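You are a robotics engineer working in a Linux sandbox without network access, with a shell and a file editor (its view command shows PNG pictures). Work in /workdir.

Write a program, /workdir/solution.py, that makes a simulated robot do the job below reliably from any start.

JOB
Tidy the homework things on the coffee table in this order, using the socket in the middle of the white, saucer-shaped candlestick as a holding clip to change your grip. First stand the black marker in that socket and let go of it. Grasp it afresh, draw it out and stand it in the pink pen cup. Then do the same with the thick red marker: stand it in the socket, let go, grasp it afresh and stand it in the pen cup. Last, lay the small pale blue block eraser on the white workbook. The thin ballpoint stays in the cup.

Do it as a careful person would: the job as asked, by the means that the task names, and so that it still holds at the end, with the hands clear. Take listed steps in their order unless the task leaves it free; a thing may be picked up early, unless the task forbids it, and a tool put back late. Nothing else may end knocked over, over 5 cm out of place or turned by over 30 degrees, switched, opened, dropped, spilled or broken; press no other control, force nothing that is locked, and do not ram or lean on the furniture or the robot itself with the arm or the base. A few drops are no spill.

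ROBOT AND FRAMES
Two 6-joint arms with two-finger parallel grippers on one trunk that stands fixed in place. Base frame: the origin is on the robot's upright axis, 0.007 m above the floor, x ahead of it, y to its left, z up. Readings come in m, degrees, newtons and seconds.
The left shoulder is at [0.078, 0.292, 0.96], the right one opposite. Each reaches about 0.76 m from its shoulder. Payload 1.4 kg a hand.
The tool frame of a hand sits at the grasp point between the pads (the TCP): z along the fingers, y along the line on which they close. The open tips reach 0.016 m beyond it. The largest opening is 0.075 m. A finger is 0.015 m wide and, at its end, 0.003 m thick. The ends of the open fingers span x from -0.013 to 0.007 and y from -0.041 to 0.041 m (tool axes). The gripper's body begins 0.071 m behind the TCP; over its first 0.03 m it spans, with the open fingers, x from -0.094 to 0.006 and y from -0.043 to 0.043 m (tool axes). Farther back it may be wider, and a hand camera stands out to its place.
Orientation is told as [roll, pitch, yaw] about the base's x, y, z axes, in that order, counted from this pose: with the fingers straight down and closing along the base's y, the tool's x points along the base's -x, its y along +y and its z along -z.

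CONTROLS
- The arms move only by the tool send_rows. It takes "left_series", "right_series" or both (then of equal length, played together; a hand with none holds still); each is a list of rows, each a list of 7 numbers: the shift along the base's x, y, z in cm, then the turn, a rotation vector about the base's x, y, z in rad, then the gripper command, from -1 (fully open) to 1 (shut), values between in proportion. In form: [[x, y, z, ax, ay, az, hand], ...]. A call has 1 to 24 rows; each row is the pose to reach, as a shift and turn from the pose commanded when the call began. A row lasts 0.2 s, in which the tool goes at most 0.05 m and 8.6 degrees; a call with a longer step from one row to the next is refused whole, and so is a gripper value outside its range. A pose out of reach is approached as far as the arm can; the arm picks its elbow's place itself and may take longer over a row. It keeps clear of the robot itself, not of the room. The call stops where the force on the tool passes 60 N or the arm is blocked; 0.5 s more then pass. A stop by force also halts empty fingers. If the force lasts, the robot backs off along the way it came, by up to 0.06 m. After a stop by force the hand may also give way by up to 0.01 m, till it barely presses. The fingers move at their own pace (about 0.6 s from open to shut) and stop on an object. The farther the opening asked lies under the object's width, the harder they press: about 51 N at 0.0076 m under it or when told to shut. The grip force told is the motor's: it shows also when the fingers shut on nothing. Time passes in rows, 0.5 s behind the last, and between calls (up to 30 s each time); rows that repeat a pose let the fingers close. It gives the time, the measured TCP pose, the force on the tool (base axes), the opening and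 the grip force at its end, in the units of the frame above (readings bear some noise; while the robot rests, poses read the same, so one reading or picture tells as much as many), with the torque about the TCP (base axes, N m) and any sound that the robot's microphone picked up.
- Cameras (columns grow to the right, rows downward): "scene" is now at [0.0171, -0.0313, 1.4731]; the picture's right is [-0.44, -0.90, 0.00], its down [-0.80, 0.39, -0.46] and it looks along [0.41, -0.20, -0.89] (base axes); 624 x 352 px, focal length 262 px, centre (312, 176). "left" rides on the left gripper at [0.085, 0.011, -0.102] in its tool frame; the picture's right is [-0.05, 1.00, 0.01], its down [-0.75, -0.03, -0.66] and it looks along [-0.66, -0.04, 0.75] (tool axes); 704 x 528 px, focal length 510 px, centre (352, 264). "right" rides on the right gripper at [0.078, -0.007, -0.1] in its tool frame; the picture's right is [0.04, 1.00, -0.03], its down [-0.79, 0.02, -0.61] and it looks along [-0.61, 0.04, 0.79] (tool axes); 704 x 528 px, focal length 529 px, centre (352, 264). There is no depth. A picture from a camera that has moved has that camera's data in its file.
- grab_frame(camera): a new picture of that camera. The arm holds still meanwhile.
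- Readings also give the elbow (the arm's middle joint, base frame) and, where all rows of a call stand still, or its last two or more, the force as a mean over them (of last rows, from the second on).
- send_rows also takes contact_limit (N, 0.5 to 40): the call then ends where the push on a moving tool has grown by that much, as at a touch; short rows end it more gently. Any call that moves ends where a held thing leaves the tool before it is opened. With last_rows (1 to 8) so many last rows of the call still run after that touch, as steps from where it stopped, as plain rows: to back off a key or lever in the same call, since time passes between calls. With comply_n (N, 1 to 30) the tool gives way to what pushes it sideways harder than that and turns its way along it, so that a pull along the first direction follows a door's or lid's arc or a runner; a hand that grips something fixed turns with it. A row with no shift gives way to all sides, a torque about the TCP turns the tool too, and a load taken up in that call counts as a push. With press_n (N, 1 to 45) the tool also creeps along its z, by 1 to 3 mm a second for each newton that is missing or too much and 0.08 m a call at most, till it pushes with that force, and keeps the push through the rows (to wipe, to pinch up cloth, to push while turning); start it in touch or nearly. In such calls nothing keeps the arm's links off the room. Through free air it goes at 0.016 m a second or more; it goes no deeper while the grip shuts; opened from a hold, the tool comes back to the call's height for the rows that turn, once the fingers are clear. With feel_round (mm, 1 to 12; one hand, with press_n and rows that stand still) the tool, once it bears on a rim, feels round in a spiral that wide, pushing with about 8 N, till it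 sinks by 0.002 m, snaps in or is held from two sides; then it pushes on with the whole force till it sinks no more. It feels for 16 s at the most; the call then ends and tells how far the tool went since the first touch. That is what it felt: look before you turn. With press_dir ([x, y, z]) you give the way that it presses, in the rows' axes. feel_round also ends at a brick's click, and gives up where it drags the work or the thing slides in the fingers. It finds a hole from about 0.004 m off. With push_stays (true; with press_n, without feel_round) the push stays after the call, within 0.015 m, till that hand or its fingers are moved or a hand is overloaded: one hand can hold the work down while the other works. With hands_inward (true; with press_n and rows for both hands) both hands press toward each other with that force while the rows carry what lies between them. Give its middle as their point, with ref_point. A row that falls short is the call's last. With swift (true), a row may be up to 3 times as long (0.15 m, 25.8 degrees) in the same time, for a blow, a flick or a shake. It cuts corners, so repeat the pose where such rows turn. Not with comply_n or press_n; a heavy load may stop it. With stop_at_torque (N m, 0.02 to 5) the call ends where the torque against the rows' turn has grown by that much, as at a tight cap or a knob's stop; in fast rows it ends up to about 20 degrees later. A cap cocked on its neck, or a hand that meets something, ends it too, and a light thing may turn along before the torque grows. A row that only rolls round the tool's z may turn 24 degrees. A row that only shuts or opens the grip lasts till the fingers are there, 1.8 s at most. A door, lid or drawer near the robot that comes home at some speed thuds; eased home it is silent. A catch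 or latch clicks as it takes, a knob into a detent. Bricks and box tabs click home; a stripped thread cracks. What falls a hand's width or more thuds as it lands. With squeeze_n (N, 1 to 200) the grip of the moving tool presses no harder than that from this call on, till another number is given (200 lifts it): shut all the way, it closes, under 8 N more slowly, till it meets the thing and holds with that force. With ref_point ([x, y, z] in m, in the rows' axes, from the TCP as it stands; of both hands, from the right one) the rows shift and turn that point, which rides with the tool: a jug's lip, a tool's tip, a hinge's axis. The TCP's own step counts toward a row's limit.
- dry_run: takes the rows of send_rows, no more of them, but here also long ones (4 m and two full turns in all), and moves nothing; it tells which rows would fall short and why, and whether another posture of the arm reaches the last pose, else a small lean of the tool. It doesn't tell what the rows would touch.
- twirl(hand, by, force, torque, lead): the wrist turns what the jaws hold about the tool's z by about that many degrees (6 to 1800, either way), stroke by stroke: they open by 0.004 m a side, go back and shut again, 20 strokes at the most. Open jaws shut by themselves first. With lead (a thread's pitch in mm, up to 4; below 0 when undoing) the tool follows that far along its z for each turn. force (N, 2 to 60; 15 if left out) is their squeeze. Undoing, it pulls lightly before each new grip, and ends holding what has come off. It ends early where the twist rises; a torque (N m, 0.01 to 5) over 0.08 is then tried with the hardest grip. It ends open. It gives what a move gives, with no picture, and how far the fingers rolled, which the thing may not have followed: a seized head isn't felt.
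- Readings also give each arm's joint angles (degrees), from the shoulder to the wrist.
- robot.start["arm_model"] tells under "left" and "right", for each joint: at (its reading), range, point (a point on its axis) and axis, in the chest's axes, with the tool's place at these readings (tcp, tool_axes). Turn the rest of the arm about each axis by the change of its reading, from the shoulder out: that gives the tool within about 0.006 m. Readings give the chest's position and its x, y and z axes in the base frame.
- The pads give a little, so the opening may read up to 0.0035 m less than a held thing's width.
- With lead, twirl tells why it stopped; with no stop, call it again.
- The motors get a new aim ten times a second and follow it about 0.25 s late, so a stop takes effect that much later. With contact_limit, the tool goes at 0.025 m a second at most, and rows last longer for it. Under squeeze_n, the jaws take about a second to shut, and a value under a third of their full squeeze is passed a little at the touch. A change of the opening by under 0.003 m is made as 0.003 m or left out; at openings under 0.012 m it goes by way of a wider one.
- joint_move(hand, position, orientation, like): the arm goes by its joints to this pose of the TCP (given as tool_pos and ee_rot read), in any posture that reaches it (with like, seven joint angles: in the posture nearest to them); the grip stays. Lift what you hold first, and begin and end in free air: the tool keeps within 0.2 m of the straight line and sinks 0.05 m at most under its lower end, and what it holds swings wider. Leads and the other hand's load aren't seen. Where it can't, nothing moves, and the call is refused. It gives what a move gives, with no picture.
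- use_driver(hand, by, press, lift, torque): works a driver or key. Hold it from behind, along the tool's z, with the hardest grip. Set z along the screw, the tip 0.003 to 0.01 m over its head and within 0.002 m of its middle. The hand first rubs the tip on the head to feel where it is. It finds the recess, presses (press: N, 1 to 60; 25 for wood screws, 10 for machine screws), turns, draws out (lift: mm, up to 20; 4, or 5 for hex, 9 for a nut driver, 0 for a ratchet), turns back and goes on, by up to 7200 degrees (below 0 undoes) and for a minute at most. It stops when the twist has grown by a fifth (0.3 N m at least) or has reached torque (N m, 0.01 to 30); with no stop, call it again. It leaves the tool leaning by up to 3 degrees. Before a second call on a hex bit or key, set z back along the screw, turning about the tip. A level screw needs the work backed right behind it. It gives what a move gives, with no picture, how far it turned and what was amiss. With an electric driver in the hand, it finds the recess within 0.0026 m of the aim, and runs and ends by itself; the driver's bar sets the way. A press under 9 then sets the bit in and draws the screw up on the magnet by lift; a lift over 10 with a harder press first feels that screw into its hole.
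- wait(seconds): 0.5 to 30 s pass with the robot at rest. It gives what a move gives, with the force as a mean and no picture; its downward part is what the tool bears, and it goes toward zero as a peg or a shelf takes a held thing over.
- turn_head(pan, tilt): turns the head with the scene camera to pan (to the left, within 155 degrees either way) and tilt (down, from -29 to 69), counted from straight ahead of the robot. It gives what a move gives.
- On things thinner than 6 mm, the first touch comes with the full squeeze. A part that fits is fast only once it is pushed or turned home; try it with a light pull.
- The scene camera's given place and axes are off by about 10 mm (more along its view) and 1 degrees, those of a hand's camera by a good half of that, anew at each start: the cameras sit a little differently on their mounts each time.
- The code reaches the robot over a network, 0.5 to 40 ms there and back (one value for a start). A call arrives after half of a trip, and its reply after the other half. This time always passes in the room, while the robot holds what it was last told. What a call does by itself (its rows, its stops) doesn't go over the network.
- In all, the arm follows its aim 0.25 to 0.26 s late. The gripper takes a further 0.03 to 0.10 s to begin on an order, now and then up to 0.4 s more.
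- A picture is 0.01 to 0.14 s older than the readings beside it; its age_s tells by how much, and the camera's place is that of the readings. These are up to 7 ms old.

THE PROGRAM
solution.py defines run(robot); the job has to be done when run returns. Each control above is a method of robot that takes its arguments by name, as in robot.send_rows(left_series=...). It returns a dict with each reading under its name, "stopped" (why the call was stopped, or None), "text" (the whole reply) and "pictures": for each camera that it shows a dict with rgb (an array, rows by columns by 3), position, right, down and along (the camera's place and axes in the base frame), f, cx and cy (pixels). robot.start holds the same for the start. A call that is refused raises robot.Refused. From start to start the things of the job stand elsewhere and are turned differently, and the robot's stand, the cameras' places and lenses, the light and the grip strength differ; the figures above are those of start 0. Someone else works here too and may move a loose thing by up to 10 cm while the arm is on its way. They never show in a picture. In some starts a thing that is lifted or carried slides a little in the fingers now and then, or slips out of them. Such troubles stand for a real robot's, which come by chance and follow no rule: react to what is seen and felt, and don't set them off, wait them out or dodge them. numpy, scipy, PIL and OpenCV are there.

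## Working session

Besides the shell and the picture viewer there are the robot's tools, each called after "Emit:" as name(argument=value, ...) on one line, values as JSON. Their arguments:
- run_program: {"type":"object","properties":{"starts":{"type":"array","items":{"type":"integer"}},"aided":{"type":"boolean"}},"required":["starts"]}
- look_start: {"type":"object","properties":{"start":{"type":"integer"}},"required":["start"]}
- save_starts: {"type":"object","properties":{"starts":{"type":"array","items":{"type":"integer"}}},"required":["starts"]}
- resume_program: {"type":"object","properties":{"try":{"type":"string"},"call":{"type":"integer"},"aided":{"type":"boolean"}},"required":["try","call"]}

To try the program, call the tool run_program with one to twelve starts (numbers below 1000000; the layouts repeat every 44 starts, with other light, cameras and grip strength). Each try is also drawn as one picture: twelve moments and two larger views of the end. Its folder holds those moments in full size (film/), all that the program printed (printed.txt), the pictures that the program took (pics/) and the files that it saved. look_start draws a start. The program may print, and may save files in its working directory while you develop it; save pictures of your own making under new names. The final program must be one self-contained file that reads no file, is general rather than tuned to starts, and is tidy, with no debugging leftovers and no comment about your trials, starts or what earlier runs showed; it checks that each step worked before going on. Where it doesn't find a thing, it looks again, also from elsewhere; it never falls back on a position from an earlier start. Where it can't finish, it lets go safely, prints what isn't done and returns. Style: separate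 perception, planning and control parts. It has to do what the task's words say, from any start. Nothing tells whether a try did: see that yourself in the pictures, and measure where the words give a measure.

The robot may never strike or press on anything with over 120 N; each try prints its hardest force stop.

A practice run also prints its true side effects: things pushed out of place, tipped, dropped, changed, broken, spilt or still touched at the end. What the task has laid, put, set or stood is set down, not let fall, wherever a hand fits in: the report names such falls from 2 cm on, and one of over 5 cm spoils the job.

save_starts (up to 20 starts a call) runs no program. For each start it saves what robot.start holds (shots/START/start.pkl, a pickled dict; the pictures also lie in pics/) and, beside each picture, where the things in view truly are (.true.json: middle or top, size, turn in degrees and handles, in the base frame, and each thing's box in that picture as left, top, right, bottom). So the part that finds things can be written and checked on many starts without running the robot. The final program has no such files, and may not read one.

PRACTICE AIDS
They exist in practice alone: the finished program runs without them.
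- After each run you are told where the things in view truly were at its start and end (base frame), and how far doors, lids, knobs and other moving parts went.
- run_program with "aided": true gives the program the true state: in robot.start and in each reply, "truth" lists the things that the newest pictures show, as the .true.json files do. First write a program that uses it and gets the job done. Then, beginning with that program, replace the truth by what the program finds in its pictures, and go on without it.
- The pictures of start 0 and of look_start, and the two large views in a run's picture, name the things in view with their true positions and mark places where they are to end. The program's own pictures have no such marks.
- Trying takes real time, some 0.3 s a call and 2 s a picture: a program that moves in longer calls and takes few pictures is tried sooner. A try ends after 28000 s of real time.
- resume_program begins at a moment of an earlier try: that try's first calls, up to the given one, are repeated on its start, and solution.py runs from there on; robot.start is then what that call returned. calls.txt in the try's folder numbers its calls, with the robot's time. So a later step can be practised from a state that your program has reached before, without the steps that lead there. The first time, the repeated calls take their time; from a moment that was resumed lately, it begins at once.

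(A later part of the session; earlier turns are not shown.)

```bash
cd /workdir/dev && cat build.sh && ls && wc -l parts/*.py && ls /workdir | head -50
```

```text
#!/bin/sh
cd /workdir/dev; cat parts/p*.py > ../solution.py; [ "$1" = final ] || cat devtail.py >> ../solution.py; python3 -c "exec(open('../solution.py').read())"
ba
ba.py
ba2.py
ba3.py
ba4.py
ba5.py
ba6.py
ba7.py
base.py
blk.py
box2.py
boxpose.py
build.sh
cols.pkl
data
devtail.py
dump.py
e1.py
e10.py
e11.py
e12.py
e13.py
e14.py
e15.py
e16.py
e17.py
e18.py
e19.py
e2.py
e20.py
e21.py
e22.py
e23.py
e24.py
e25.py
e26.py
e27.py
e3.py
e4.py
e5.py
e6.py
e7.py
e8.py
e9.py
ed.py
ev.py
feas.py
fin.py
fr.py
fz.py
hv.py
inj1.py
inj2.py
ins.py
kin.py
lay.png
lib.py
lint.py
m0.png
m1.png
m2.png
mont.py
moves.py
o0
o1
o1.txt
ov.py
parts
parts_old
parts_v2
parts_v3
parts_v4
parts_v5
parts_v6
parts_v7
parts_v8
plot.py
pr1.py
pr2.py
pr3.py
probe.pkl
probe_tail.py
prof.py
reach.py
replay.py
s1.py
s2.py
s3.py
s4.py
s5.py
s6.py
sb.py
short.py
shp.py
st.py
steps.py
t13.py
t_balls.py
t_cal.py
t_dev.py
t_e2.py
t_e3.py
t_er.py
t_err.py
t_ew.py
t_held.py
t_hole.py
t_jump.py
t_l2.py
t_l3.py
t_l4.py
t_lag.py
t_lag2.py
t_land.py
t_lie.py
t_mh.py
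t_mh2.py
t_mh3.py
t_noise.py
t_pen.py
t_plan.py
t_prof.py
t_prof2.py
t_re.py
t_scene.py
t_seq.py
t_shape.py
t_slip.py
t_sock.py
t_stand.py
t_tr.py
t_wb.py
t_wb0.py
t_wb2.py
t_wb3.py
t_wb4.py
t_wb5.py
t_wb6.py
t_wb7.py
t_wb8.py
t_x.py
tab.py
take.py
tp.py
tp0.txt
tp0n.txt
tp1.txt
tp1n.txt
tr.sh
truth.py
v.py
v0.pkl
v_0.pkl
v_16.pkl
v_2.pkl
v_23.pkl
w.py
w_0.pkl
w_16.pkl
w_2.pkl
w_23.pkl
z.py
   210 parts/p1_geometry.py
   539 parts/p2_fit.py
   128 parts/p2b_pens.py
   259 parts/p3_world.py
   403 parts/p4_plan.py
   181 parts/p5_control.py
   562 parts/p6_job.py
  2282 total
dev
pics
runs
shots
solution.py
start0
```

```bash
cd /workdir/dev && cp -r parts parts_v9 && ./build.sh final && python3 lint.py; sed -n 1,420p ../solution.py
```

```text
local reddish b
local any_colour g
local any_colour b
default never given linearise step
default never given cup_stances count
local pose view
default never given deliver attempts
2283 lines; >110: 13 max 117
"""Tidy the homework things on the coffee table.

Each marker is stood in the candlestick's socket, let go, grasped afresh and stood in the pen
cup; then the eraser is laid on the workbook.

Parts: geometry, kinematics, perception, planning, control, and the job itself.
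Lengths are in metres, angles in radians, poses are 4x4 matrices; most functions also take stacks.
"""
import contextlib
import copy
import functools
import itertools

import cv2
import numpy as np
from scipy import ndimage
from scipy.interpolate import RegularGridInterpolator
from scipy.spatial import KDTree
from scipy.spatial.transform import Rotation

# ======================================================================================
# Geometry
# ======================================================================================

X, Y, Z = np.eye(3)
DEG = np.pi / 180
LEVEL = np.array([1.0, 1.0, 0.0])


def norm(v):
    return np.linalg.norm(v, axis=-1)


def dot(a, b):
    return (a * b).sum(-1)


def unit(v):
    return v / np.maximum(norm(v), 1e-12)[..., None]


def times(amount, direction):
    return np.asarray(amount, float)[..., None] * direction


def heading(angle):
    return times(np.cos(angle), X) + times(np.sin(angle), Y)


def frame(rotation, origin):
    rotation, origin = np.asarray(rotation), np.asarray(origin)
    pose = np.zeros(np.broadcast_shapes(rotation.shape[:-2], origin.shape[:-1]) + (4, 4))
    pose[..., :3, :3], pose[..., :3, 3], pose[..., 3, 3] = rotation, origin, 1
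    return pose


def shift(offset):
    return frame(np.eye(3), offset)


def turn(vector):
    vector = np.array(vector, float)
    rotation = Rotation.from_rotvec(vector.reshape(-1, 3)).as_matrix()
    return frame(rotation.reshape(vector.shape + (3,)), np.zeros(3))


def turn_of(pose):
    return Rotation.from_matrix(pose[..., :3, :3]).as_rotvec()


def swing(a, b):
    """The shortest turn that takes direction a to direction b."""
    normal = np.cross(a, b)
    return turn(times(np.arctan2(norm(normal), dot(a, b)), unit(normal)))


def nudge(twist):
    return shift(twist[..., :3]) @ turn(twist[..., 3:])


def origin(pose):
    return pose[..., :3, 3]


def axis(pose, index):
    return pose[..., :3, index]


def inverse(pose):
    rotation = np.swapaxes(pose[..., :3, :3], -1, -2)
    return frame(rotation, -dot(rotation, origin(pose)[..., None, :]))


def place(pose, points):
    return points @ np.swapaxes(pose[..., :3, :3], -1, -2) + origin(pose)[..., None, :]


def segment_distance(points, a, b):
    offset, length = points - a, norm(b - a)
    along = offset @ unit(b - a)
    nearest = np.clip(along, 0, length)
    return np.sqrt(abs(np.einsum('...i,...i', offset, offset) + nearest * (nearest - 2 * along)))


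def disc(radius, step):
    """Level points that fill a circle."""
    ticks = np.arange(-int(radius / step), int(radius / step) + 1) * step
    points = np.stack(grid(ticks, ticks, 0), -1)
    return points[norm(points) <= radius]


def grid(*values):
    """Every combination of the given values, as one flat array for each."""
    return [v.ravel() for v in np.meshgrid(*values, indexing='ij')]


def in_batches(function, *stacks, size=1500):
    """The function's results for long stacks, worked out piece by piece to save memory."""
    return np.concatenate([function(*(stack[first:first + size] for stack in stacks))
                           for first in range(0, len(stacks[0]), size)])


# ======================================================================================
# Kinematics. Joints: azimuth, shoulder, elbow, wrist pitch, wrist yaw, roll.
# ======================================================================================

SIDES = {'left': 1, 'right': -1}
ARM_ROOT = np.array([0.06, 0.30, 0.96])
SHOULDER, UPPER_ARM, FOREARM, WRIST = 0.02, 0.264, 0.2522, 0.074
TCP = np.array([0.044, 0.0, 0.1663])
STAND_EDGE_X, STAND_Z = 0.16, 0.88
FULLY_OPEN = 0.075

# How far an arm can swing inward before it meets the stand, by shoulder and elbow angle (degrees).
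INWARD_LIMIT = RegularGridInterpolator(
    ((30, 50, 70, 80, 92, 95, 98, 101, 104, 110, 116), (15, 39, 51, 75, 99, 111, 123)),
    np.array([(85, 85, 85, 80, 74, 69, 66), (76, 77, 77, 73, 71, 64, 55), (76, 75, 75, 69, 62, 55, 45),
              (76, 73, 71, 67, 61, 54, 38), (74, 71, 70, 66, 61, 55, 35), (73, 70, 69, 64, 58, 55, 35),
              (73, 69, 68, 60, 55, 54, 35), (71, 68, 61, 57, 54, 53, 36), (58, 60, 58, 55, 53, 52, 37),
              (53, 54, 54, 54, 52, 50, 45), (50, 51, 51, 51, 49, 48, 46)], float),
    bounds_error=False, fill_value=None)

MASSES, HAND_MIDDLE = (0, 1.2, 0.7, 0.4, 0, 1.0), np.array([-0.035, 0, -0.1])
USUAL_MOMENTS = np.array([1, 1.2, 0.5, 0.17, 0.066, 0.009])
BEND = np.array([0, 4, 4, 9, 5, 2]) / 1000
PLAY = np.array([0, 0, 0.5, 2, 2, 0]) / 1000
BACKLASH = np.array([2.2, 0.6, 0, 0, 0, 0]) / 1000
ROOT_LEAN = -0.016


class Linkage:
    """The geometry of one arm, whose root and joints may be off from what the robot takes them to be."""

    def __init__(self, side, root_error=np.eye(4), joint_error=0.0):
        self.side, self.joint_error = side, joint_error
        self.root = shift(ARM_ROOT * [1, SIDES[side], 1]) @ root_error

    def frames(self, q):
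        """The poses of shoulder, elbow, wrist, flange and tool."""
        q = np.moveaxis(np.asarray(q), -1, 0)
        shoulder = self.root @ turn(times(q[0], Z)) @ shift(SHOULDER * X)
        elbow = shoulder @ turn(times(q[1], Y)) @ shift(UPPER_ARM * Z)
        wrist = elbow @ turn(times(q[2], Y)) @ shift(FOREARM * Z)
        flange = wrist @ turn(times(q[3], Y)) @ shift(WRIST * Z)
        tool = flange @ turn(times(q[4], -X)) @ turn(times(q[5], Z)) @ shift(TCP)
        return shoulder, elbow, wrist, flange, tool

    def tool(self, q):
        return self.frames(q)[-1]

    def joints(self, tool):
        """Joint angles for a tool pose; beyond the reach the elbow comes out straight."""
        tool = inverse(self.root) @ tool
        x, z, flange = axis(tool, 0), axis(tool, 2), origin(tool @ shift(-TCP))
        azimuth = np.arctan2(flange[..., 1], flange[..., 0])
        ahead, aside = heading(azimuth), heading(azimuth + np.pi / 2)
        pitch = np.arctan2(dot(z, ahead), z[..., 2]) % (2 * np.pi)
        out = dot(flange, ahead) - SHOULDER - WRIST * np.sin(pitch)
        up = flange[..., 2] - WRIST * np.cos(pitch)
        bend = (out ** 2 + up ** 2 - UPPER_ARM ** 2 - FOREARM ** 2) / (2 * UPPER_ARM * FOREARM)
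        elbow = np.arccos(np.clip(bend, -1, 1))
        shoulder = np.arctan2(out, up) - np.arctan2(FOREARM * np.sin(elbow),
                                                    UPPER_ARM + FOREARM * np.cos(elbow))
        across = unit(aside - times(dot(aside, z), z))
        roll = np.arctan2(dot(x, across), dot(x, np.cross(across, z)))
        yaw = np.arcsin(np.clip(dot(z, aside), -1, 1))
        return np.stack([azimuth, shoulder, elbow, pitch - shoulder - elbow, yaw, roll], -1)

    def margin(self, q):
        """Roughly how far the tool can still go before a joint ends or the arm meets the stand."""
        azimuth, shoulder, elbow, pitch, yaw, roll = np.moveaxis(q - self.joint_error, -1, 0) / DEG
        straightest = np.minimum(q[..., 2], elbow * DEG)
        stretch = (UPPER_ARM + FOREARM) * (1 - np.cos(straightest / 2)) - 0.002 - 0.03 * (straightest <= 0)
        inward_limit = INWARD_LIMIT((shoulder + 1, elbow + 0.5))
        ends = [0.22 * (inward_limit + SIDES[self.side] * azimuth), 0.25 * (100 - abs(azimuth)),
                0.25 * (118 - shoulder), 0.25 * (shoulder + 5), 0.25 * (125 - elbow),
                0.15 * (88 - abs(pitch - 13.8)), 0.15 * (80 - abs(yaw)), 0.12 * (119 - abs(roll))]
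        return np.minimum(stretch, np.min(ends, 0) * DEG)

    def droop(self, q):
        """How far the joints bend and drop through their play under the arm's own weight."""
        shoulder, elbow, wrist, flange, tool = self.frames(q)
        points = [origin(f) for f in (shoulder, elbow, wrist, flange, flange, tool @ shift(HAND_MIDDLE))]
        hinges = [axis(elbow, 1)] * 3 + [-axis(flange, 0), axis(tool, 2)]
        moments = [0 * shoulder[..., 0, 0]]
        for i, hinge in enumerate(hinges):
            lever = sum(mass * (point - points[i]) for mass, point in zip(MASSES[i:], points[i:]))
            moments.append(dot(np.cross(lever, -Z), hinge))
        loads = np.stack(moments, -1) / USUAL_MOMENTS
        return BEND * loads + PLAY * np.tanh(loads / 0.08)


# ======================================================================================
# Perception, 1: what is estimated
# ======================================================================================

class Unknown:
    """Numbers that are estimated, with a prior belief that they are near zero."""

    def __init__(self, *sigma):
        self.sigma = np.maximum(sigma, 1e-7)
        self.value = np.zeros(len(sigma))


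def lathe(*profile):
    """Corner points of a convex solid of revolution about z, from (radius, height) pairs."""
    ring = heading(np.linspace(0, 2 * np.pi, 36, endpoint=False))
    return np.vstack([radius * ring + height * Z for radius, height in profile])


def block(length, width, height):
    return np.array(list(itertools.product((-.5, .5), (-.5, .5), (0, 1)))) * [length, width, height]


class Kind:
    """What a thing looks like: its convex shape, the cue that shows its edge, its colour test."""

    def __init__(self, name, corners, cue, colour, size_sigma=(0.005, 0.005), yaw_step=180):
        self.name, self.corners, self.cue, self.colour = name, corners, cue, colour
        self.size = Unknown(*size_sigma)
        self.size_axes = [0, 1, 2] if len(size_sigma) == 3 else [0, 0, 1]
        self.yaws = np.arange(0, 180, yaw_step) * DEG
        self.rest = np.eye(4)

    def sized(self, points):
        return points * (1 + self.size.value[..., None, self.size_axes])

    def extent(self):
        return np.ptp(self.sized(self.corners), axis=0)


class Pen(Kind):
    """A pen's z runs from its middle to its cap; at rest it lies along x."""

    def __init__(self, name, length, radius, cue, colour):
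        stations, radii = np.array([-0.5, 0.22, 0.5]) * length, np.array([0.92, 1, 0.62]) * radius
        super().__init__(name, lathe(*zip(radii, stations)), cue, colour, (0.03, 0.003), yaw_step=1.5)
        self.length, self.radius = length, radius
        self.rest = shift(radius * Z) @ turn(np.pi / 2 * Y)
        z = np.linspace(-0.485, 0.485, 40).reshape(4, 1, 10) * length
        y = np.where(z < stations[1], 0.93 * radius, np.interp(z, stations, radii)) * [[1], [-1]]
        self.flanks = (times(y, Y) + times(z, Z)).reshape(8, 10, 3)
        arc = heading(np.linspace(-40, 40, 7) * DEG)
        self.marks = radii[:, None, None] * arc + times(stations, Z)[:, None]


def whitish(r, g, b):
    return np.min([r, g, b], 0) > np.maximum(45, 0.6 * np.max([r, g, b], 0))


def reddish(r, g, b):
    return r > 1.15 * g + 10


def pale_blue(r, g, b):
    """Blue, or washed out by the sun."""
    return (b > 50) & (b > 0.98 * r) & (g > 0.98 * r) | (np.min([r, g, b], 0) > 175)


def partly_black(r, g, b):
    """For rows of pixels across a pen, which mirrors other colours on most of its width."""
    return ((r < 1.15 * g + 8) & (b < 1.4 * g + 8) & (g < 170)).any(-1)


def red_not_black(r, g, b):
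    return reddish(r, g, b).any(-1) & ~partly_black(r, g, b)


def any_colour(r, g, b):
    return r >= 0


CANDLESTICK = Kind('candlestick', lathe((0.0584, 0.009)), 'white', whitish)
SOCKET = Kind('socket', place(shift(0.033 * Z) @ turn(-0.19 * Y), lathe((0.011, 0))), 'dark', any_colour)
CUP = Kind('pen cup', lathe((0.0355, 0.0515), (0.0431, 0.125)), 'red', reddish)
WORKBOOK = Kind('workbook', block(0.297, 0.21, 0.014), 'white', whitish, (0.01, 0.01, 0.01), 1.5)
ERASER = Kind('eraser', block(0.060, 0.0225, 0.026), 'blue', pale_blue, (0.06, 0.07, 0.07), 6)
BLACK = Pen('black marker', 0.215, 0.0075, 'bluish', partly_black)
RED = Pen('red marker', 0.185, 0.0075, 'red', red_not_black)
BALLPOINT = Pen('ballpoint', 0.175, 0.004, 'dark', lambda r, g, b: any_colour(r, g, b).any(-1))

SOCKET_FLOOR, SOCKET_TOP = 0.005, 0.035
CUP_FLOOR, CUP_TOP, CUP_FLOOR_RADIUS, CUP_TOP_RADIUS = 0.004, 0.125, 0.0215, 0.040


class Table:
    """The table top; its height is measured, starting from that of a usual coffee table."""

    def __init__(self):
        self.error = Unknown(0.04)

    def height(self):
        return 0.43 + self.error.value[..., 0]

    def pose(self, view=None):
        return shift(times(self.height(), Z))

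    def unknowns(self):
        return [self.error]


class InHand:
    """The carrier of whatever rides with the hand that takes the picture."""

    def pose(self, view):
        return view.tool()

    def unknowns(self):
        return []


class Body:
    """A thing whose pose on its carrier is known up to an error that is estimated."""

    def __init__(self, kind, carrier, guess, sigma):
        self.kind, self.carrier, self.guess, self.error = kind, carrier, guess, Unknown(*sigma)
        self.cue, self.score = kind.cue, 0.0
        self.mark_share = 0.15 if isinstance(carrier, Body) else 0.5

    def local(self):
        return self.guess @ nudge(self.error.value)

    def pose(self, view=None):
        return self.carrier.pose(view) @ self.local()

    def position(self):
        return origin(self.pose())

    def corners(self):
        return place(self.pose(), self.kind.sized(self.kind.corners))

    def in_camera(self, view, points):
        return place(inverse(view.camera()) @ self.pose(view), self.kind.sized(points))

    def unknowns(self):
        return [self.error, self.kind.size, *self.carrier.unknowns()]

    def silhouette(self, pixels):
        """Indices of the corners along the outline, given the corners' pixels."""
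        hull = cv2.convexHull(pixels.astype(np.float32), returnPoints=False)[:, 0]
        return np.r_[hull, hull[0]]


class Held(Body):
    """A thing between the pads: it can slide along them and turn about their line."""

    def __init__(self, kind, held):
        self.pivot, self.end_clearness = frame(held[:3, :3], 0.006 * Z), 0.0
        sigma = [0.0012, 0.0005, 0.0025, 0.7 * DEG, 1 * DEG, 0]
        super().__init__(kind, InHand(), inverse(self.pivot) @ held, sigma)

    def local(self):
        return self.pivot @ nudge(self.error.value) @ self.guess

    def grip(self):
        """The tool's pose in the frame at a pen's lower end."""
        return shift(self.kind.length / 2 * Z) @ inverse(self.local())


class Finger(Body):
    """A finger's outline as the hand's own camera sees it: outer edge, tip, inner edge."""

    EDGE = np.array([(6.1, 20.9, -47), (5.9, 7, -13.2), (5.4, 2.7, 13.7), (5, 1.3, 15),
                     (3.8, 0.1, 14.6), (-4.3, -0.6, 12.6), (-19.6, 0.2, -0.2), (-45, 2, -28)]) / 1000

    def __init__(self, sign, opening):
        edge = (self.EDGE + opening / 2 * Y) * [1, sign, 1]
        super().__init__(Kind('finger', edge, 'steady', any_colour), InHand(), np.eye(4), np.zeros(6))

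    def silhouette(self, pixels):
        return np.arange(len(pixels))


# ======================================================================================
# Perception, 2: pictures, and the fitting of outlines to their edges
# ======================================================================================

# Each cue turns a picture into one in which a thing is lighter than its ground,
# scaled so that a faint edge has a slope of about 1: (function of r, g, b; blur in pixels).
CUES = {
    'white': (lambda r, g, b: np.minimum(g, b) / 7, 0.7),
    'red': (lambda r, g, b: (r - g) / 5, 0.7),
    'blue': (lambda r, g, b: (1.6 * b - 0.6 * r) / 6, 0.7),
    'bluish': (lambda r, g, b: np.log((b + 15) / (r + 15)) / 0.007, 1.2),
    'blue on white': (lambda r, g, b: np.log((b + 15) / (r + 15)) / 0.02, 0.9),
    'dark': (lambda r, g, b: -np.log(r + g + 2 * b + 80) / 0.05, 0.7),
}
CUE_ON_PAPER = {'blue': 'blue on white', 'bluish': 'dark', 'red': 'red'}


def sample(image, pixels, mode=cv2.INTER_LINEAR):
    count = pixels.size // 2
    where = np.zeros((count // 256 + 1, 256, 2), np.float32)
    where.reshape(-1, 2)[:count] = np.clip(pixels, -9999, 9999).reshape(-1, 2)
    values = cv2.remap(image, where, None, mode).reshape((-1,) + image.shape[2:])
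    return values[:count].reshape(pixels.shape[:-1] + image.shape[2:])


def slopes_of(image):
    return np.dstack([cv2.Sobel(image, -1, 1, 0), cv2.Sobel(image, -1, 0, 1)]) / 8
```

```bash
cd /workdir/dev && sed -n 421,880p ../solution.py
```

```text
def edge_strength(across, along):
    """The slope across an outline, as far as the picture's edge runs the outline's way."""
    return np.maximum(across - 1.5 * abs(along), 0)


def saturate(strength):
    return strength / (strength + 1)


class View:
    """One picture; subclasses know where its camera was."""

    def __init__(self, picture):
        self.rgb, self.focal = picture['rgb'], picture['f']
        self.centre = np.array([picture['cx'], picture['cy']]) - 0.5
        axes = Rotation.from_matrix(np.transpose([picture[k] for k in ('right', 'down', 'along')]))
        self.told = frame(axes.as_matrix(), picture['position'])
        self.free = np.pad(np.ones(np.subtract(self.rgb.shape[:2], 4), np.uint8), 2)
        self.known_edges = []

    def pixels(self, points):
        return points[..., :2] / np.maximum(points[..., 2:], 0.01) * self.focal + self.centre

    def project(self, points):
        return self.pixels(place(inverse(self.camera()), points))

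    def rays(self, pixels):
        """Directions in the camera's axes."""
        return unit(np.concatenate([(pixels - self.centre) / self.focal, 0 * pixels[..., :1] + 1], -1))

    def on_level(self, pixels, height):
        camera = self.camera()
        rays = self.rays(pixels) @ camera[:3, :3].T
        return origin(camera) + times((height - camera[2, 3]) / np.minimum(rays[..., 2], -0.05), rays)

    def shows(self, pixels):
        return sample(self.free, pixels, cv2.INTER_NEAREST) > 0

    @functools.lru_cache(maxsize=10)
    def cue(self, name):
        """The cue's picture and its slopes."""
        function, blur = CUES[name]
        image = cv2.GaussianBlur(function(*cv2.split(self.rgb.astype(np.float32))), (0, 0), blur)
        return image, slopes_of(image)

    @functools.lru_cache(maxsize=4)
    def colours(self):
        """Lightness and two hues, and their slopes along the rows and along the columns."""
        r, g, b = cv2.split(np.log(self.rgb.astype(np.float32) + 18))
        parts = ((r + g + b) / 0.11, 0.6), ((r - g) / 0.05, 1.0), ((b - r) / 0.02, 1.2)
        image = np.dstack([cv2.GaussianBlur(part, (0, 0), blur) for part, blur in parts])
        return image, [np.ascontiguousarray(slopes) for slopes in np.dsplit(slopes_of(image), 2)]

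    def duplicate(self):
        """The same view with a mask of its own."""
        view = copy.copy(self)
        view.free = self.free.copy()
        return view

    def hide(self, pixels, margin):
        polygon = [np.clip(pixels, -9999, 9999).round().astype(np.int32)]
        cv2.fillPoly(self.free, polygon, 0)
        cv2.polylines(self.free, polygon, True, 0, 2 * margin)


class SceneView(View):
    def __init__(self, picture, mount_error):
        super().__init__(picture)
        self.mount_error, self.slack = mount_error, Unknown(*[0.003] * 3, *[0.2 * DEG] * 3)

    def camera(self):
        return self.told @ nudge(self.mount_error.value + self.slack.value)

    def unknowns(self):
        return [self.mount_error, self.slack]


class Calibration:
    """How an arm's root, its joints and its camera's mount differ from what the robot tells."""

    def __init__(self, side):
        self.nominal, self.done = Linkage(side), False
        self.root_error = Unknown(0.009, 0.003, 0.003, 0.003, 0.006, 0.003)
        self.joint_error = Unknown(*np.array([1, 1.3, 2.2, 3.5, 2, 3]) * DEG)
        self.mount_error = Unknown(0.006, 0.006, 0.012, *[0.6 * DEG] * 3)

    def linkage(self):
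        root_error = nudge(self.root_error.value) @ turn(ROOT_LEAN * Y)
        return Linkage(self.nominal.side, root_error, self.joint_error.value)

    def unknowns(self):
        return [self.root_error, self.joint_error, self.mount_error]


class HandView(View):
    def __init__(self, picture, calibration, told_joints, backlash, opening):
        super().__init__(picture)
        self.calibration, self.opening = calibration, opening
        self.joints = told_joints + backlash + calibration.nominal.droop(told_joints)
        self.told_mount = inverse(calibration.nominal.tool(told_joints)) @ self.told
        self.slack = Unknown(*[0.06 * DEG] * 6)

    def tool(self):
        error = self.calibration.joint_error.value + self.slack.value
        return self.calibration.linkage().tool(self.joints + error)

    def mount(self):
        return self.told_mount @ nudge(self.calibration.mount_error.value)

    def camera(self):
        return self.tool() @ self.mount()

    def unknowns(self):
        return self.calibration.unknowns() + [self.slack]

    def hide_hand(self, margin=3):
        """Mask the hand and nothing else."""
        self.free = np.pad(np.ones(np.subtract(self.rgb.shape[:2], 4), np.uint8), 2)
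        base = np.array([(-0.075, 0.002, -0.06), (0.006, 0, -0.08), (0.006, 0.028, -0.07)])
        finger = np.vstack([Finger.EDGE, base]) + (self.opening / 2 + 0.001 * (margin == 0)) * Y
        body = np.array([(6, -70, -67), (6, 70, -67), (6, 70, -120), (6, -70, -120)]) / 1000
        for part in (finger, finger * [1, -1, 1], body):
            self.hide(self.pixels(place(inverse(self.mount()), part)), margin)


class Outline:
    """Points on a body's silhouette in one view, and the picture's edges that match them."""

    def __init__(self, body, view):
        self.body, self.view = body, view
        corners = body.kind.corners
        seen = body.in_camera(view, corners)
        pixels = view.pixels(seen)
        order = body.silhouette(pixels)
        sides = np.diff(pixels[order], axis=0)
        way = np.r_[0, np.cumsum(norm(np.diff(seen[order], axis=0)))]
        count = int(np.clip(norm(sides).sum() / 2.5, 32, 200))
        at = np.interp((np.arange(count) + 0.5) / count * way[-1], way, np.arange(len(way)))
        side, part = at.astype(int), (at % 1)[:, None]
        a, b = order[side], order[side + 1]
        self.points = corners[a] + part * (corners[b] - corners[a])
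        self.pixels = view.pixels(seen[a] + part * (seen[b] - seen[a]))
        self.normals = unit(sides[side, ::-1] * [1, -1])
        self.visible = view.shows(self.pixels)
        self.weights = np.zeros(count)

    def strength(self, pixels):
        """How strong an edge like the outline's the picture has at these pixels."""
        cue = self.body.cue
        slope = sample(self.view.cue(cue)[1], pixels)
        across, along = (ndimage.uniform_filter1d(dot(slope, direction), 3, mode='wrap')
                         for direction in (-self.normals, self.normals[:, ::-1] * [1, -1]))
        return edge_strength(abs(across) if cue == 'steady' else across, along) * self.view.shows(pixels)

    def support(self, faint=1.0):
        """From 0 to 1, how well each point lies on an edge, with the unknowns as they are now."""
        return saturate(self.strength(self.view.pixels(self.body.in_camera(self.view, self.points))) / faint)

    def match(self, reach):
        """Move each point along its normal to the best edge within reach."""
        steps = np.linspace(-reach, reach, 25)
        strength = self.strength(self.beside(*steps))
        best = (np.sqrt(strength) * (1 - 0.25 * (steps[:, None] / reach) ** 2)).argmax(0)
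        self.pixels = self.pixels + times(steps[best], self.normals)
        self.weights = saturate(strength.T[np.arange(len(best)), best]) * self.visible
        return self

    def beside(self, *steps):
        """The outline's pixels, moved outward by each of these steps."""
        return self.pixels + np.multiply.outer(steps, self.normals)

    def edge_score(self):
        """From 0 to 1, how much of the visible outline, on all its sides, lies on edges of its cue."""
        support = saturate(self.strength(self.beside(-1, 0, 1)).max(0))[self.visible]
        lopsided = norm((support - support.mean()) @ self.normals[self.visible]) / len(support)
        return (support.mean() - 0.7 * lopsided) * min(1, 0.6 + 0.6 * self.visible.mean())

    def border_score(self):
        """Likewise, but for any two colours that meet there; a line on a plain ground doesn't count."""
        def size(changes):
            return norm(ndimage.uniform_filter1d(changes, 5, axis=-2, mode='wrap'))

        colours, slopes = self.view.colours()
        slope = np.stack([sample(part, self.beside(-1, 0, 1)) for part in slopes], -1)
        across, along = (size(dot(slope, direction[:, None]))
                         for direction in (self.normals, self.normals[:, ::-1] * [1, -1]))
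        inner, outer = sample(colours, self.beside(-0.013 * self.view.focal, 0.013 * self.view.focal))
        support = saturate(np.minimum(edge_strength(across, along).max(0), size(outer - inner) / 2))
        return support[self.visible].mean() * min(1, 0.3 + self.visible.mean()) - 0.12

    def score(self):
        if self.visible.mean() < 0.15:
            return 0.0
        return self.border_score() if self.body.kind in (WORKBOOK, ERASER) else self.edge_score()

    def has_its_colour(self):
        seen = self.pixels[self.visible]
        if len(seen) < 5:
            return False
        inside = 0.65 * seen + 0.35 * seen.mean(0)
        colours = sample(self.view.rgb, inside).astype(float)
        return self.body.kind.colour(*colours.T).mean() > 0.4

    def misfit(self):
        return dot(self.view.pixels(self.body.in_camera(self.view, self.points)) - self.pixels,
                   self.normals)

    def unknowns(self):
        return self.body.unknowns() + self.view.unknowns()


def linearise(function, unknowns, step=1e-6):
    """The function's value and its slopes, from one call on a stack of changed unknowns."""
    values = [u.value for u in unknowns]
    count = sum(map(len, values))
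    changes = np.split(step * np.eye(count + 1, count, -1), np.cumsum([len(v) for v in values]), 1)
    for u, change in zip(unknowns, changes):
        u.value = u.value + change
    result = function()
    for u, value in zip(unknowns, values):
        u.value = value
    return result[0], (result[1:] - result[0]) / step


def adjust(outlines, unknowns, tolerance, rounds=2):
    """Robust least squares: change the unknowns so that the outlines lie on their edges."""
    ends = np.cumsum([len(u.value) for u in unknowns])
    columns = {u: np.arange(end - len(u.value), end) for u, end in zip(unknowns, ends)}
    sigma = np.concatenate([u.sigma for u in unknowns])
    for _ in range(rounds):
        matrix = np.eye(len(sigma))
        pull = -np.concatenate([u.value for u in unknowns]) / sigma
        for outline in outlines:
            used = [u for u in outline.unknowns() if u in columns]
            misfit, slopes = linearise(outline.misfit, used)
            index = np.concatenate([columns[u] for u in used])
            slopes = slopes * sigma[index, None]
            weights = 0.2 * outline.weights / (1 + (misfit / tolerance) ** 2) ** 2
            matrix[np.ix_(index, index)] += (slopes * weights) @ slopes.T
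            pull[index] -= (slopes * weights) @ misfit
        step = np.linalg.solve(matrix, pull) * sigma
        for u in unknowns:
            u.value = u.value + step[columns[u]]


def fit(bodies, views, unknowns, reaches=(6, 4, 2.5, 2)):
    """Pull the bodies' outlines onto the pictures' edges; gives the matched outlines."""
    for reach in reaches:
        outlines = [Outline(body, view).match(reach) for body in bodies for view in views]
        adjust(outlines, unknowns, reach)
    for outline in outlines:
        outline.weights = outline.weights / (1 + (outline.misfit() / 1.5) ** 2) ** 2
    return outlines


def best_fit(bodies, views, least):
    """Fit each of these guesses to the views; gives the one that fits best, if well enough."""
    best = None
    for body in bodies:
        fit([body], views, [body.error])
        outlines = [Outline(body, view) for view in views]
        body.score = np.mean([o.score() * o.has_its_colour() for o in outlines])
        if body.score > least:
            best, least = body, body.score
    return best


def fit_fingers(views):
    """Find the camera's mount from the open fingers, the only edges that all views share."""
    doubled = 0
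    for view in views:
        slope = view.cue('dark')[1] @ [1, 1j]
        doubled = doubled + slope ** 2 / (abs(slope) ** 2 + 0.3) / len(views)
    slope = 12 * np.sqrt(doubled) * abs(doubled) ** 1.5
    steady = np.dstack([slope.real, slope.imag]).astype(np.float32)
    view = views[0].duplicate()
    view.cue = lambda name: (None, steady)
    fingers = [Finger(sign, view.opening) for sign in (1, -1)]
    error = view.calibration.mount_error
    outlines = [Outline(finger, view) for finger in fingers]
    across = np.arange(-0.016, 0.0161, 0.0008)
    trials = []
    for depth in np.arange(-0.03, 0.031, 0.003):
        error.value = np.stack(grid(across, across, depth, 0, 0, 0), -1)
        support = sum(outline.support().mean(-1) for outline in outlines)
        trials.append((support.max(), tuple(error.value[support.argmax()])))
    error.value = np.array(max(trials)[1])
    return fit(fingers, [view], [error], reaches=(5, 4, 3, 2, 2))


def sweep(view, make, centre, radius, count):
    """The best few places and turns on the table for an outline, as bodies made by `make`."""
    first = make(centre, 0.0)
    corners = first.corners()
    level, reach = corners[:, 2].mean(), norm(np.ptp(corners, axis=0))
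    centre = np.r_[centre[:2], level]
    cell = max(0.0016, 0.7 * norm(centre - origin(view.camera())) / view.focal)
    inner, border = int(radius / cell), int(0.6 * reach / cell)
    ticks = np.arange(-inner - border, inner + border + 1) * cell
    pixels = view.project(centre + times(ticks[None, :], X) + times(ticks[:, None], Y))
    slope = slopes_of(sample(view.cue(first.cue)[0], pixels))
    free = cv2.erode(view.shows(pixels).astype(np.float32), np.ones((3, 3)))
    edges = []
    for c, s, _ in heading(np.arange(24) * 15 * DEG).tolist():
        strength = edge_strength(-c * slope[..., 0] - s * slope[..., 1], s * slope[..., 0] - c * slope[..., 1])
        edges.append(saturate(strength) * free)
    size = 2 * inner + 1
    scores = []
    for yaw in first.kind.yaws:
        spots = view.on_level(Outline(make(centre, yaw), view).pixels, level) - centre
        normals = np.cross(Z, np.roll(spots, -1, 0) - np.roll(spots, 1, 0))
        bins = np.round(np.arctan2(normals[:, 1], normals[:, 0]) / (15 * DEG)).astype(int) % 24
        halves = (spots @ heading(yaw + np.pi / 2) > 0).astype(int)
        cells = np.clip(np.round(spots / cell).astype(int) + border, 0, 2 * border)
        support, seen = np.zeros((2, 2, size, size), np.float32)
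        for i in np.linspace(0, len(spots) - 1, 48).astype(int):
            window = np.s_[cells[i, 1]:cells[i, 1] + size, cells[i, 0]:cells[i, 0] + size]
            support[halves[i]] += edges[bins[i]][window]
            seen[halves[i]] += free[window]
        support /= seen + 8
        scores.append(support[0] * support[1])
    scores = np.array(scores)
    top = scores.max(0)
    rows, columns = np.nonzero((top == ndimage.maximum_filter(top, 9)) & (top > 0.02))
    order = np.argsort(-top[rows, columns])[:count]
    return [make(centre + cell * np.array([c - inner, r - inner, 0]), first.kind.yaws[scores[:, r, c].argmax()])
            for r, c in zip(rows[order], columns[order])]


# ======================================================================================
# Perception, 3: pens. They are glossy and mirror their surroundings, so they are known by
# their edges alone, whichever side is lighter: both flanks, both ends and the cap's groove.
# ======================================================================================

def facing_pose(body, view):
    """A pen's pose in the camera's axes, spun so that its x points toward the camera."""
    pose = inverse(view.camera()) @ body.pose(view)
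    middle, along = origin(pose), axis(pose, 2)
    front = unit(times(dot(middle, along), along) - middle)
    return frame(np.stack([front, np.cross(along, front), along], -1), middle)


def broadside(facing):
    """How much a view of a pen counts: nothing from its end, fully from a little aside."""
    return np.clip(-6 * dot(unit(origin(facing)), axis(facing, 0)) - 0.3, 0, 1)


def pen_contrast(body, views):
    """How a pen stands out from both its sides: a rough measure that bears a few millimetres' error."""
    z, y = grid(np.linspace(-0.4, 0.45, 10) * body.kind.length, np.array([-1.5, -0.5, 0.5, 1.5]) * body.kind.radius)
    total = 0
    for view in views:
        facing = facing_pose(body, view)
        pixels = view.pixels(place(facing, times(y, Y) + times(z, Z))).reshape(-1, 10, 4, 2)
        left, inner, right = norm(np.diff(sample(view.colours()[0], pixels), axis=2)).T
        contrast = np.maximum(np.minimum(left, right) - 0.3 * inner, 0) * view.shows(pixels.mean(2)).T
        total = total + (0.5 + 0.5 * broadside(facing)) * np.sqrt(saturate(contrast / 4).mean(0))
    return total


def pen_edges(body, view):
    """How clearly the picture shows each piece of the flanks, and each of the three marks."""
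    facing = facing_pose(body, view)
    middle, along = origin(facing), axis(facing, 2)
    way = unit(view.pixels(middle + 0.001 * along) - view.pixels(middle))[..., None, None, :]
    marks = body.kind.marks
    hidden_face = marks[:, :1, 2] * (dot(middle, along)[..., None, None] + marks[:, :1, 2]) > 0
    marks = np.where((hidden_face | [[False], [True], [False]])[..., None], marks, marks * [-1, 1, 1])

    def clearness(groups, normal, play):
        points = place(facing[..., None, :, :], groups)
        pixels = view.pixels(points)
        shown = view.shows(pixels)
        share = (shown / np.maximum(shown.sum(-1, keepdims=True), 5)).astype(np.float32)[..., None, :]
        play = np.clip(0.00045 * view.focal / points[..., 2:].mean(-2, keepdims=True), play, 2.2)
        best = 0
        for step, weight in ((-play, 0.75), (0, 1), (play, 0.75)):
            slopes = [share @ sample(s, pixels + step * normal) for s in view.colours()[1]]
            slope = np.stack(slopes, -1)[..., 0, :, :]
            across, aslant = norm(dot(slope, normal)), norm(dot(slope, normal[..., ::-1] * [1, -1]))
            best = np.maximum(best, weight * (across - aslant))
        return np.where(shown.mean(-1) > 0.35, saturate(best / 1.5), np.nan)

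    return clearness(body.kind.flanks, way[..., ::-1] * [1, -1], 0.9), clearness(marks, way, 1.5)


def pen_likeness(body, views):
    """From 0 to 1, how much the pictures look like the pen at its present pose."""
    total = weights = 0
    for view in views:
        weight = broadside(facing_pose(body, view))
        flanks, marks = (np.log((0.12 + np.nan_to_num(clear, nan=0.25)) / 0.37).mean(-1)
                         for clear in pen_edges(body, view))
        total = total + weight * (flanks + body.mark_share * (marks - flanks))
        weights = weights + weight
    return 0.37 * np.exp(total / np.maximum(weights, 0.6 * len(views))) - 0.12


def pen_colour(body, views, from_part=-0.45):
    """The share of a pen that has its colour, from a part of its length above the middle on."""
    z, y = grid(np.linspace(from_part, 0.46, 8) * body.kind.length, np.linspace(-0.5, 0.5, 5) * body.kind.radius)
    shares = []
    for view in views:
        pixels = view.pixels(place(facing_pose(body, view), times(y, Y) + times(z, Z)))
        pixels = pixels.reshape(pixels.shape[:-2] + (8, 5, 2))
        coloured = body.kind.colour(*np.moveaxis(sample(view.rgb, pixels).astype(np.float32), -1, 0))
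        shares.append(np.where(view.shows(pixels[..., 2, :]), coloured, 0.5).mean(-1))
    return np.mean(shares, 0)


def climb(body, views, *searches):
    """Move a pen to where it looks most alike; a search maps its errors' indices to (span, step)."""
    def likeness_at(errors):
        body.error.value = errors
        return pen_likeness(body, views)

    for search in searches:
        offsets = [[0.0]] * 6
        for index, (span, step) in search.items():
            offsets[index] = np.arange(-span, span + step / 2, step)
        trials = body.error.value + np.stack(grid(*offsets), -1)
        likeness = in_batches(likeness_at, trials)
        best = (likeness - 0.02 * np.log1p(norm(trials / body.error.sigma) ** 2)).argmax()
        body.error.value, body.score = trials[best], likeness[best]
    return body


def most_alike(bodies, least):
    return max([body for body in bodies if body.score > least], key=lambda body: body.score, default=None)


# A pen's errors: shifts along its x (down, as it lies), y (aside) and z, and turns about x and y.
SINK, ASIDE, SLIDE, VEER, PITCH = range(5)
ACROSS = {ASIDE: (0.009, 0.0006), VEER: (3 * DEG, 0.5 * DEG)}
ACROSS_FINELY = {ASIDE: (0.0015, 0.00025), VEER: (1.25 * DEG, 0.25 * DEG)}
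LENGTHWISE = {SLIDE: (0.09, 0.001)}
SHIFT_FINELY = {SINK: (0.002, 0.001), ASIDE: (0.001, 0.0005), SLIDE: (0.004, 0.0005)}
PITCH_FINELY = {SINK: (0.003, 0.0005), PITCH: (2 * DEG, 0.25 * DEG)}
SETTLED = {PITCH: (1.2 * DEG, 0.2 * DEG), SLIDE: (0.003, 0.001)}
IN_THE_FINGERS = {PITCH: (24 * DEG, 0.4 * DEG), SLIDE: (0.05, 0.0008)}


def measure_held(load, views):
    """How a pen sits in the fingers: as it was grasped, unless it is plainly seen to have slid."""
    views = [view.duplicate() for view in views]
    for view in views:
        view.hide_hand(margin=0)
        for edge in view.known_edges:
            cv2.polylines(view.free, [edge.round().astype(np.int32)], True, 0, 7)
    steady = climb(Held(load.kind, load.local()), views, ACROSS_FINELY, SETTLED, ACROSS_FINELY)
    slid = climb(Held(load.kind, load.local()), views,
                 ACROSS_FINELY, IN_THE_FINGERS, ACROSS_FINELY, PITCH_FINELY, SHIFT_FINELY)
    for body in (steady, slid):
        body.end_clearness = max(np.nan_to_num(pen_edges(body, view)[1][0]) for view in views)
    return slid if slid.score > steady.score + 0.08 and slid.end_clearness > 0.4 else steady


# ======================================================================================
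```

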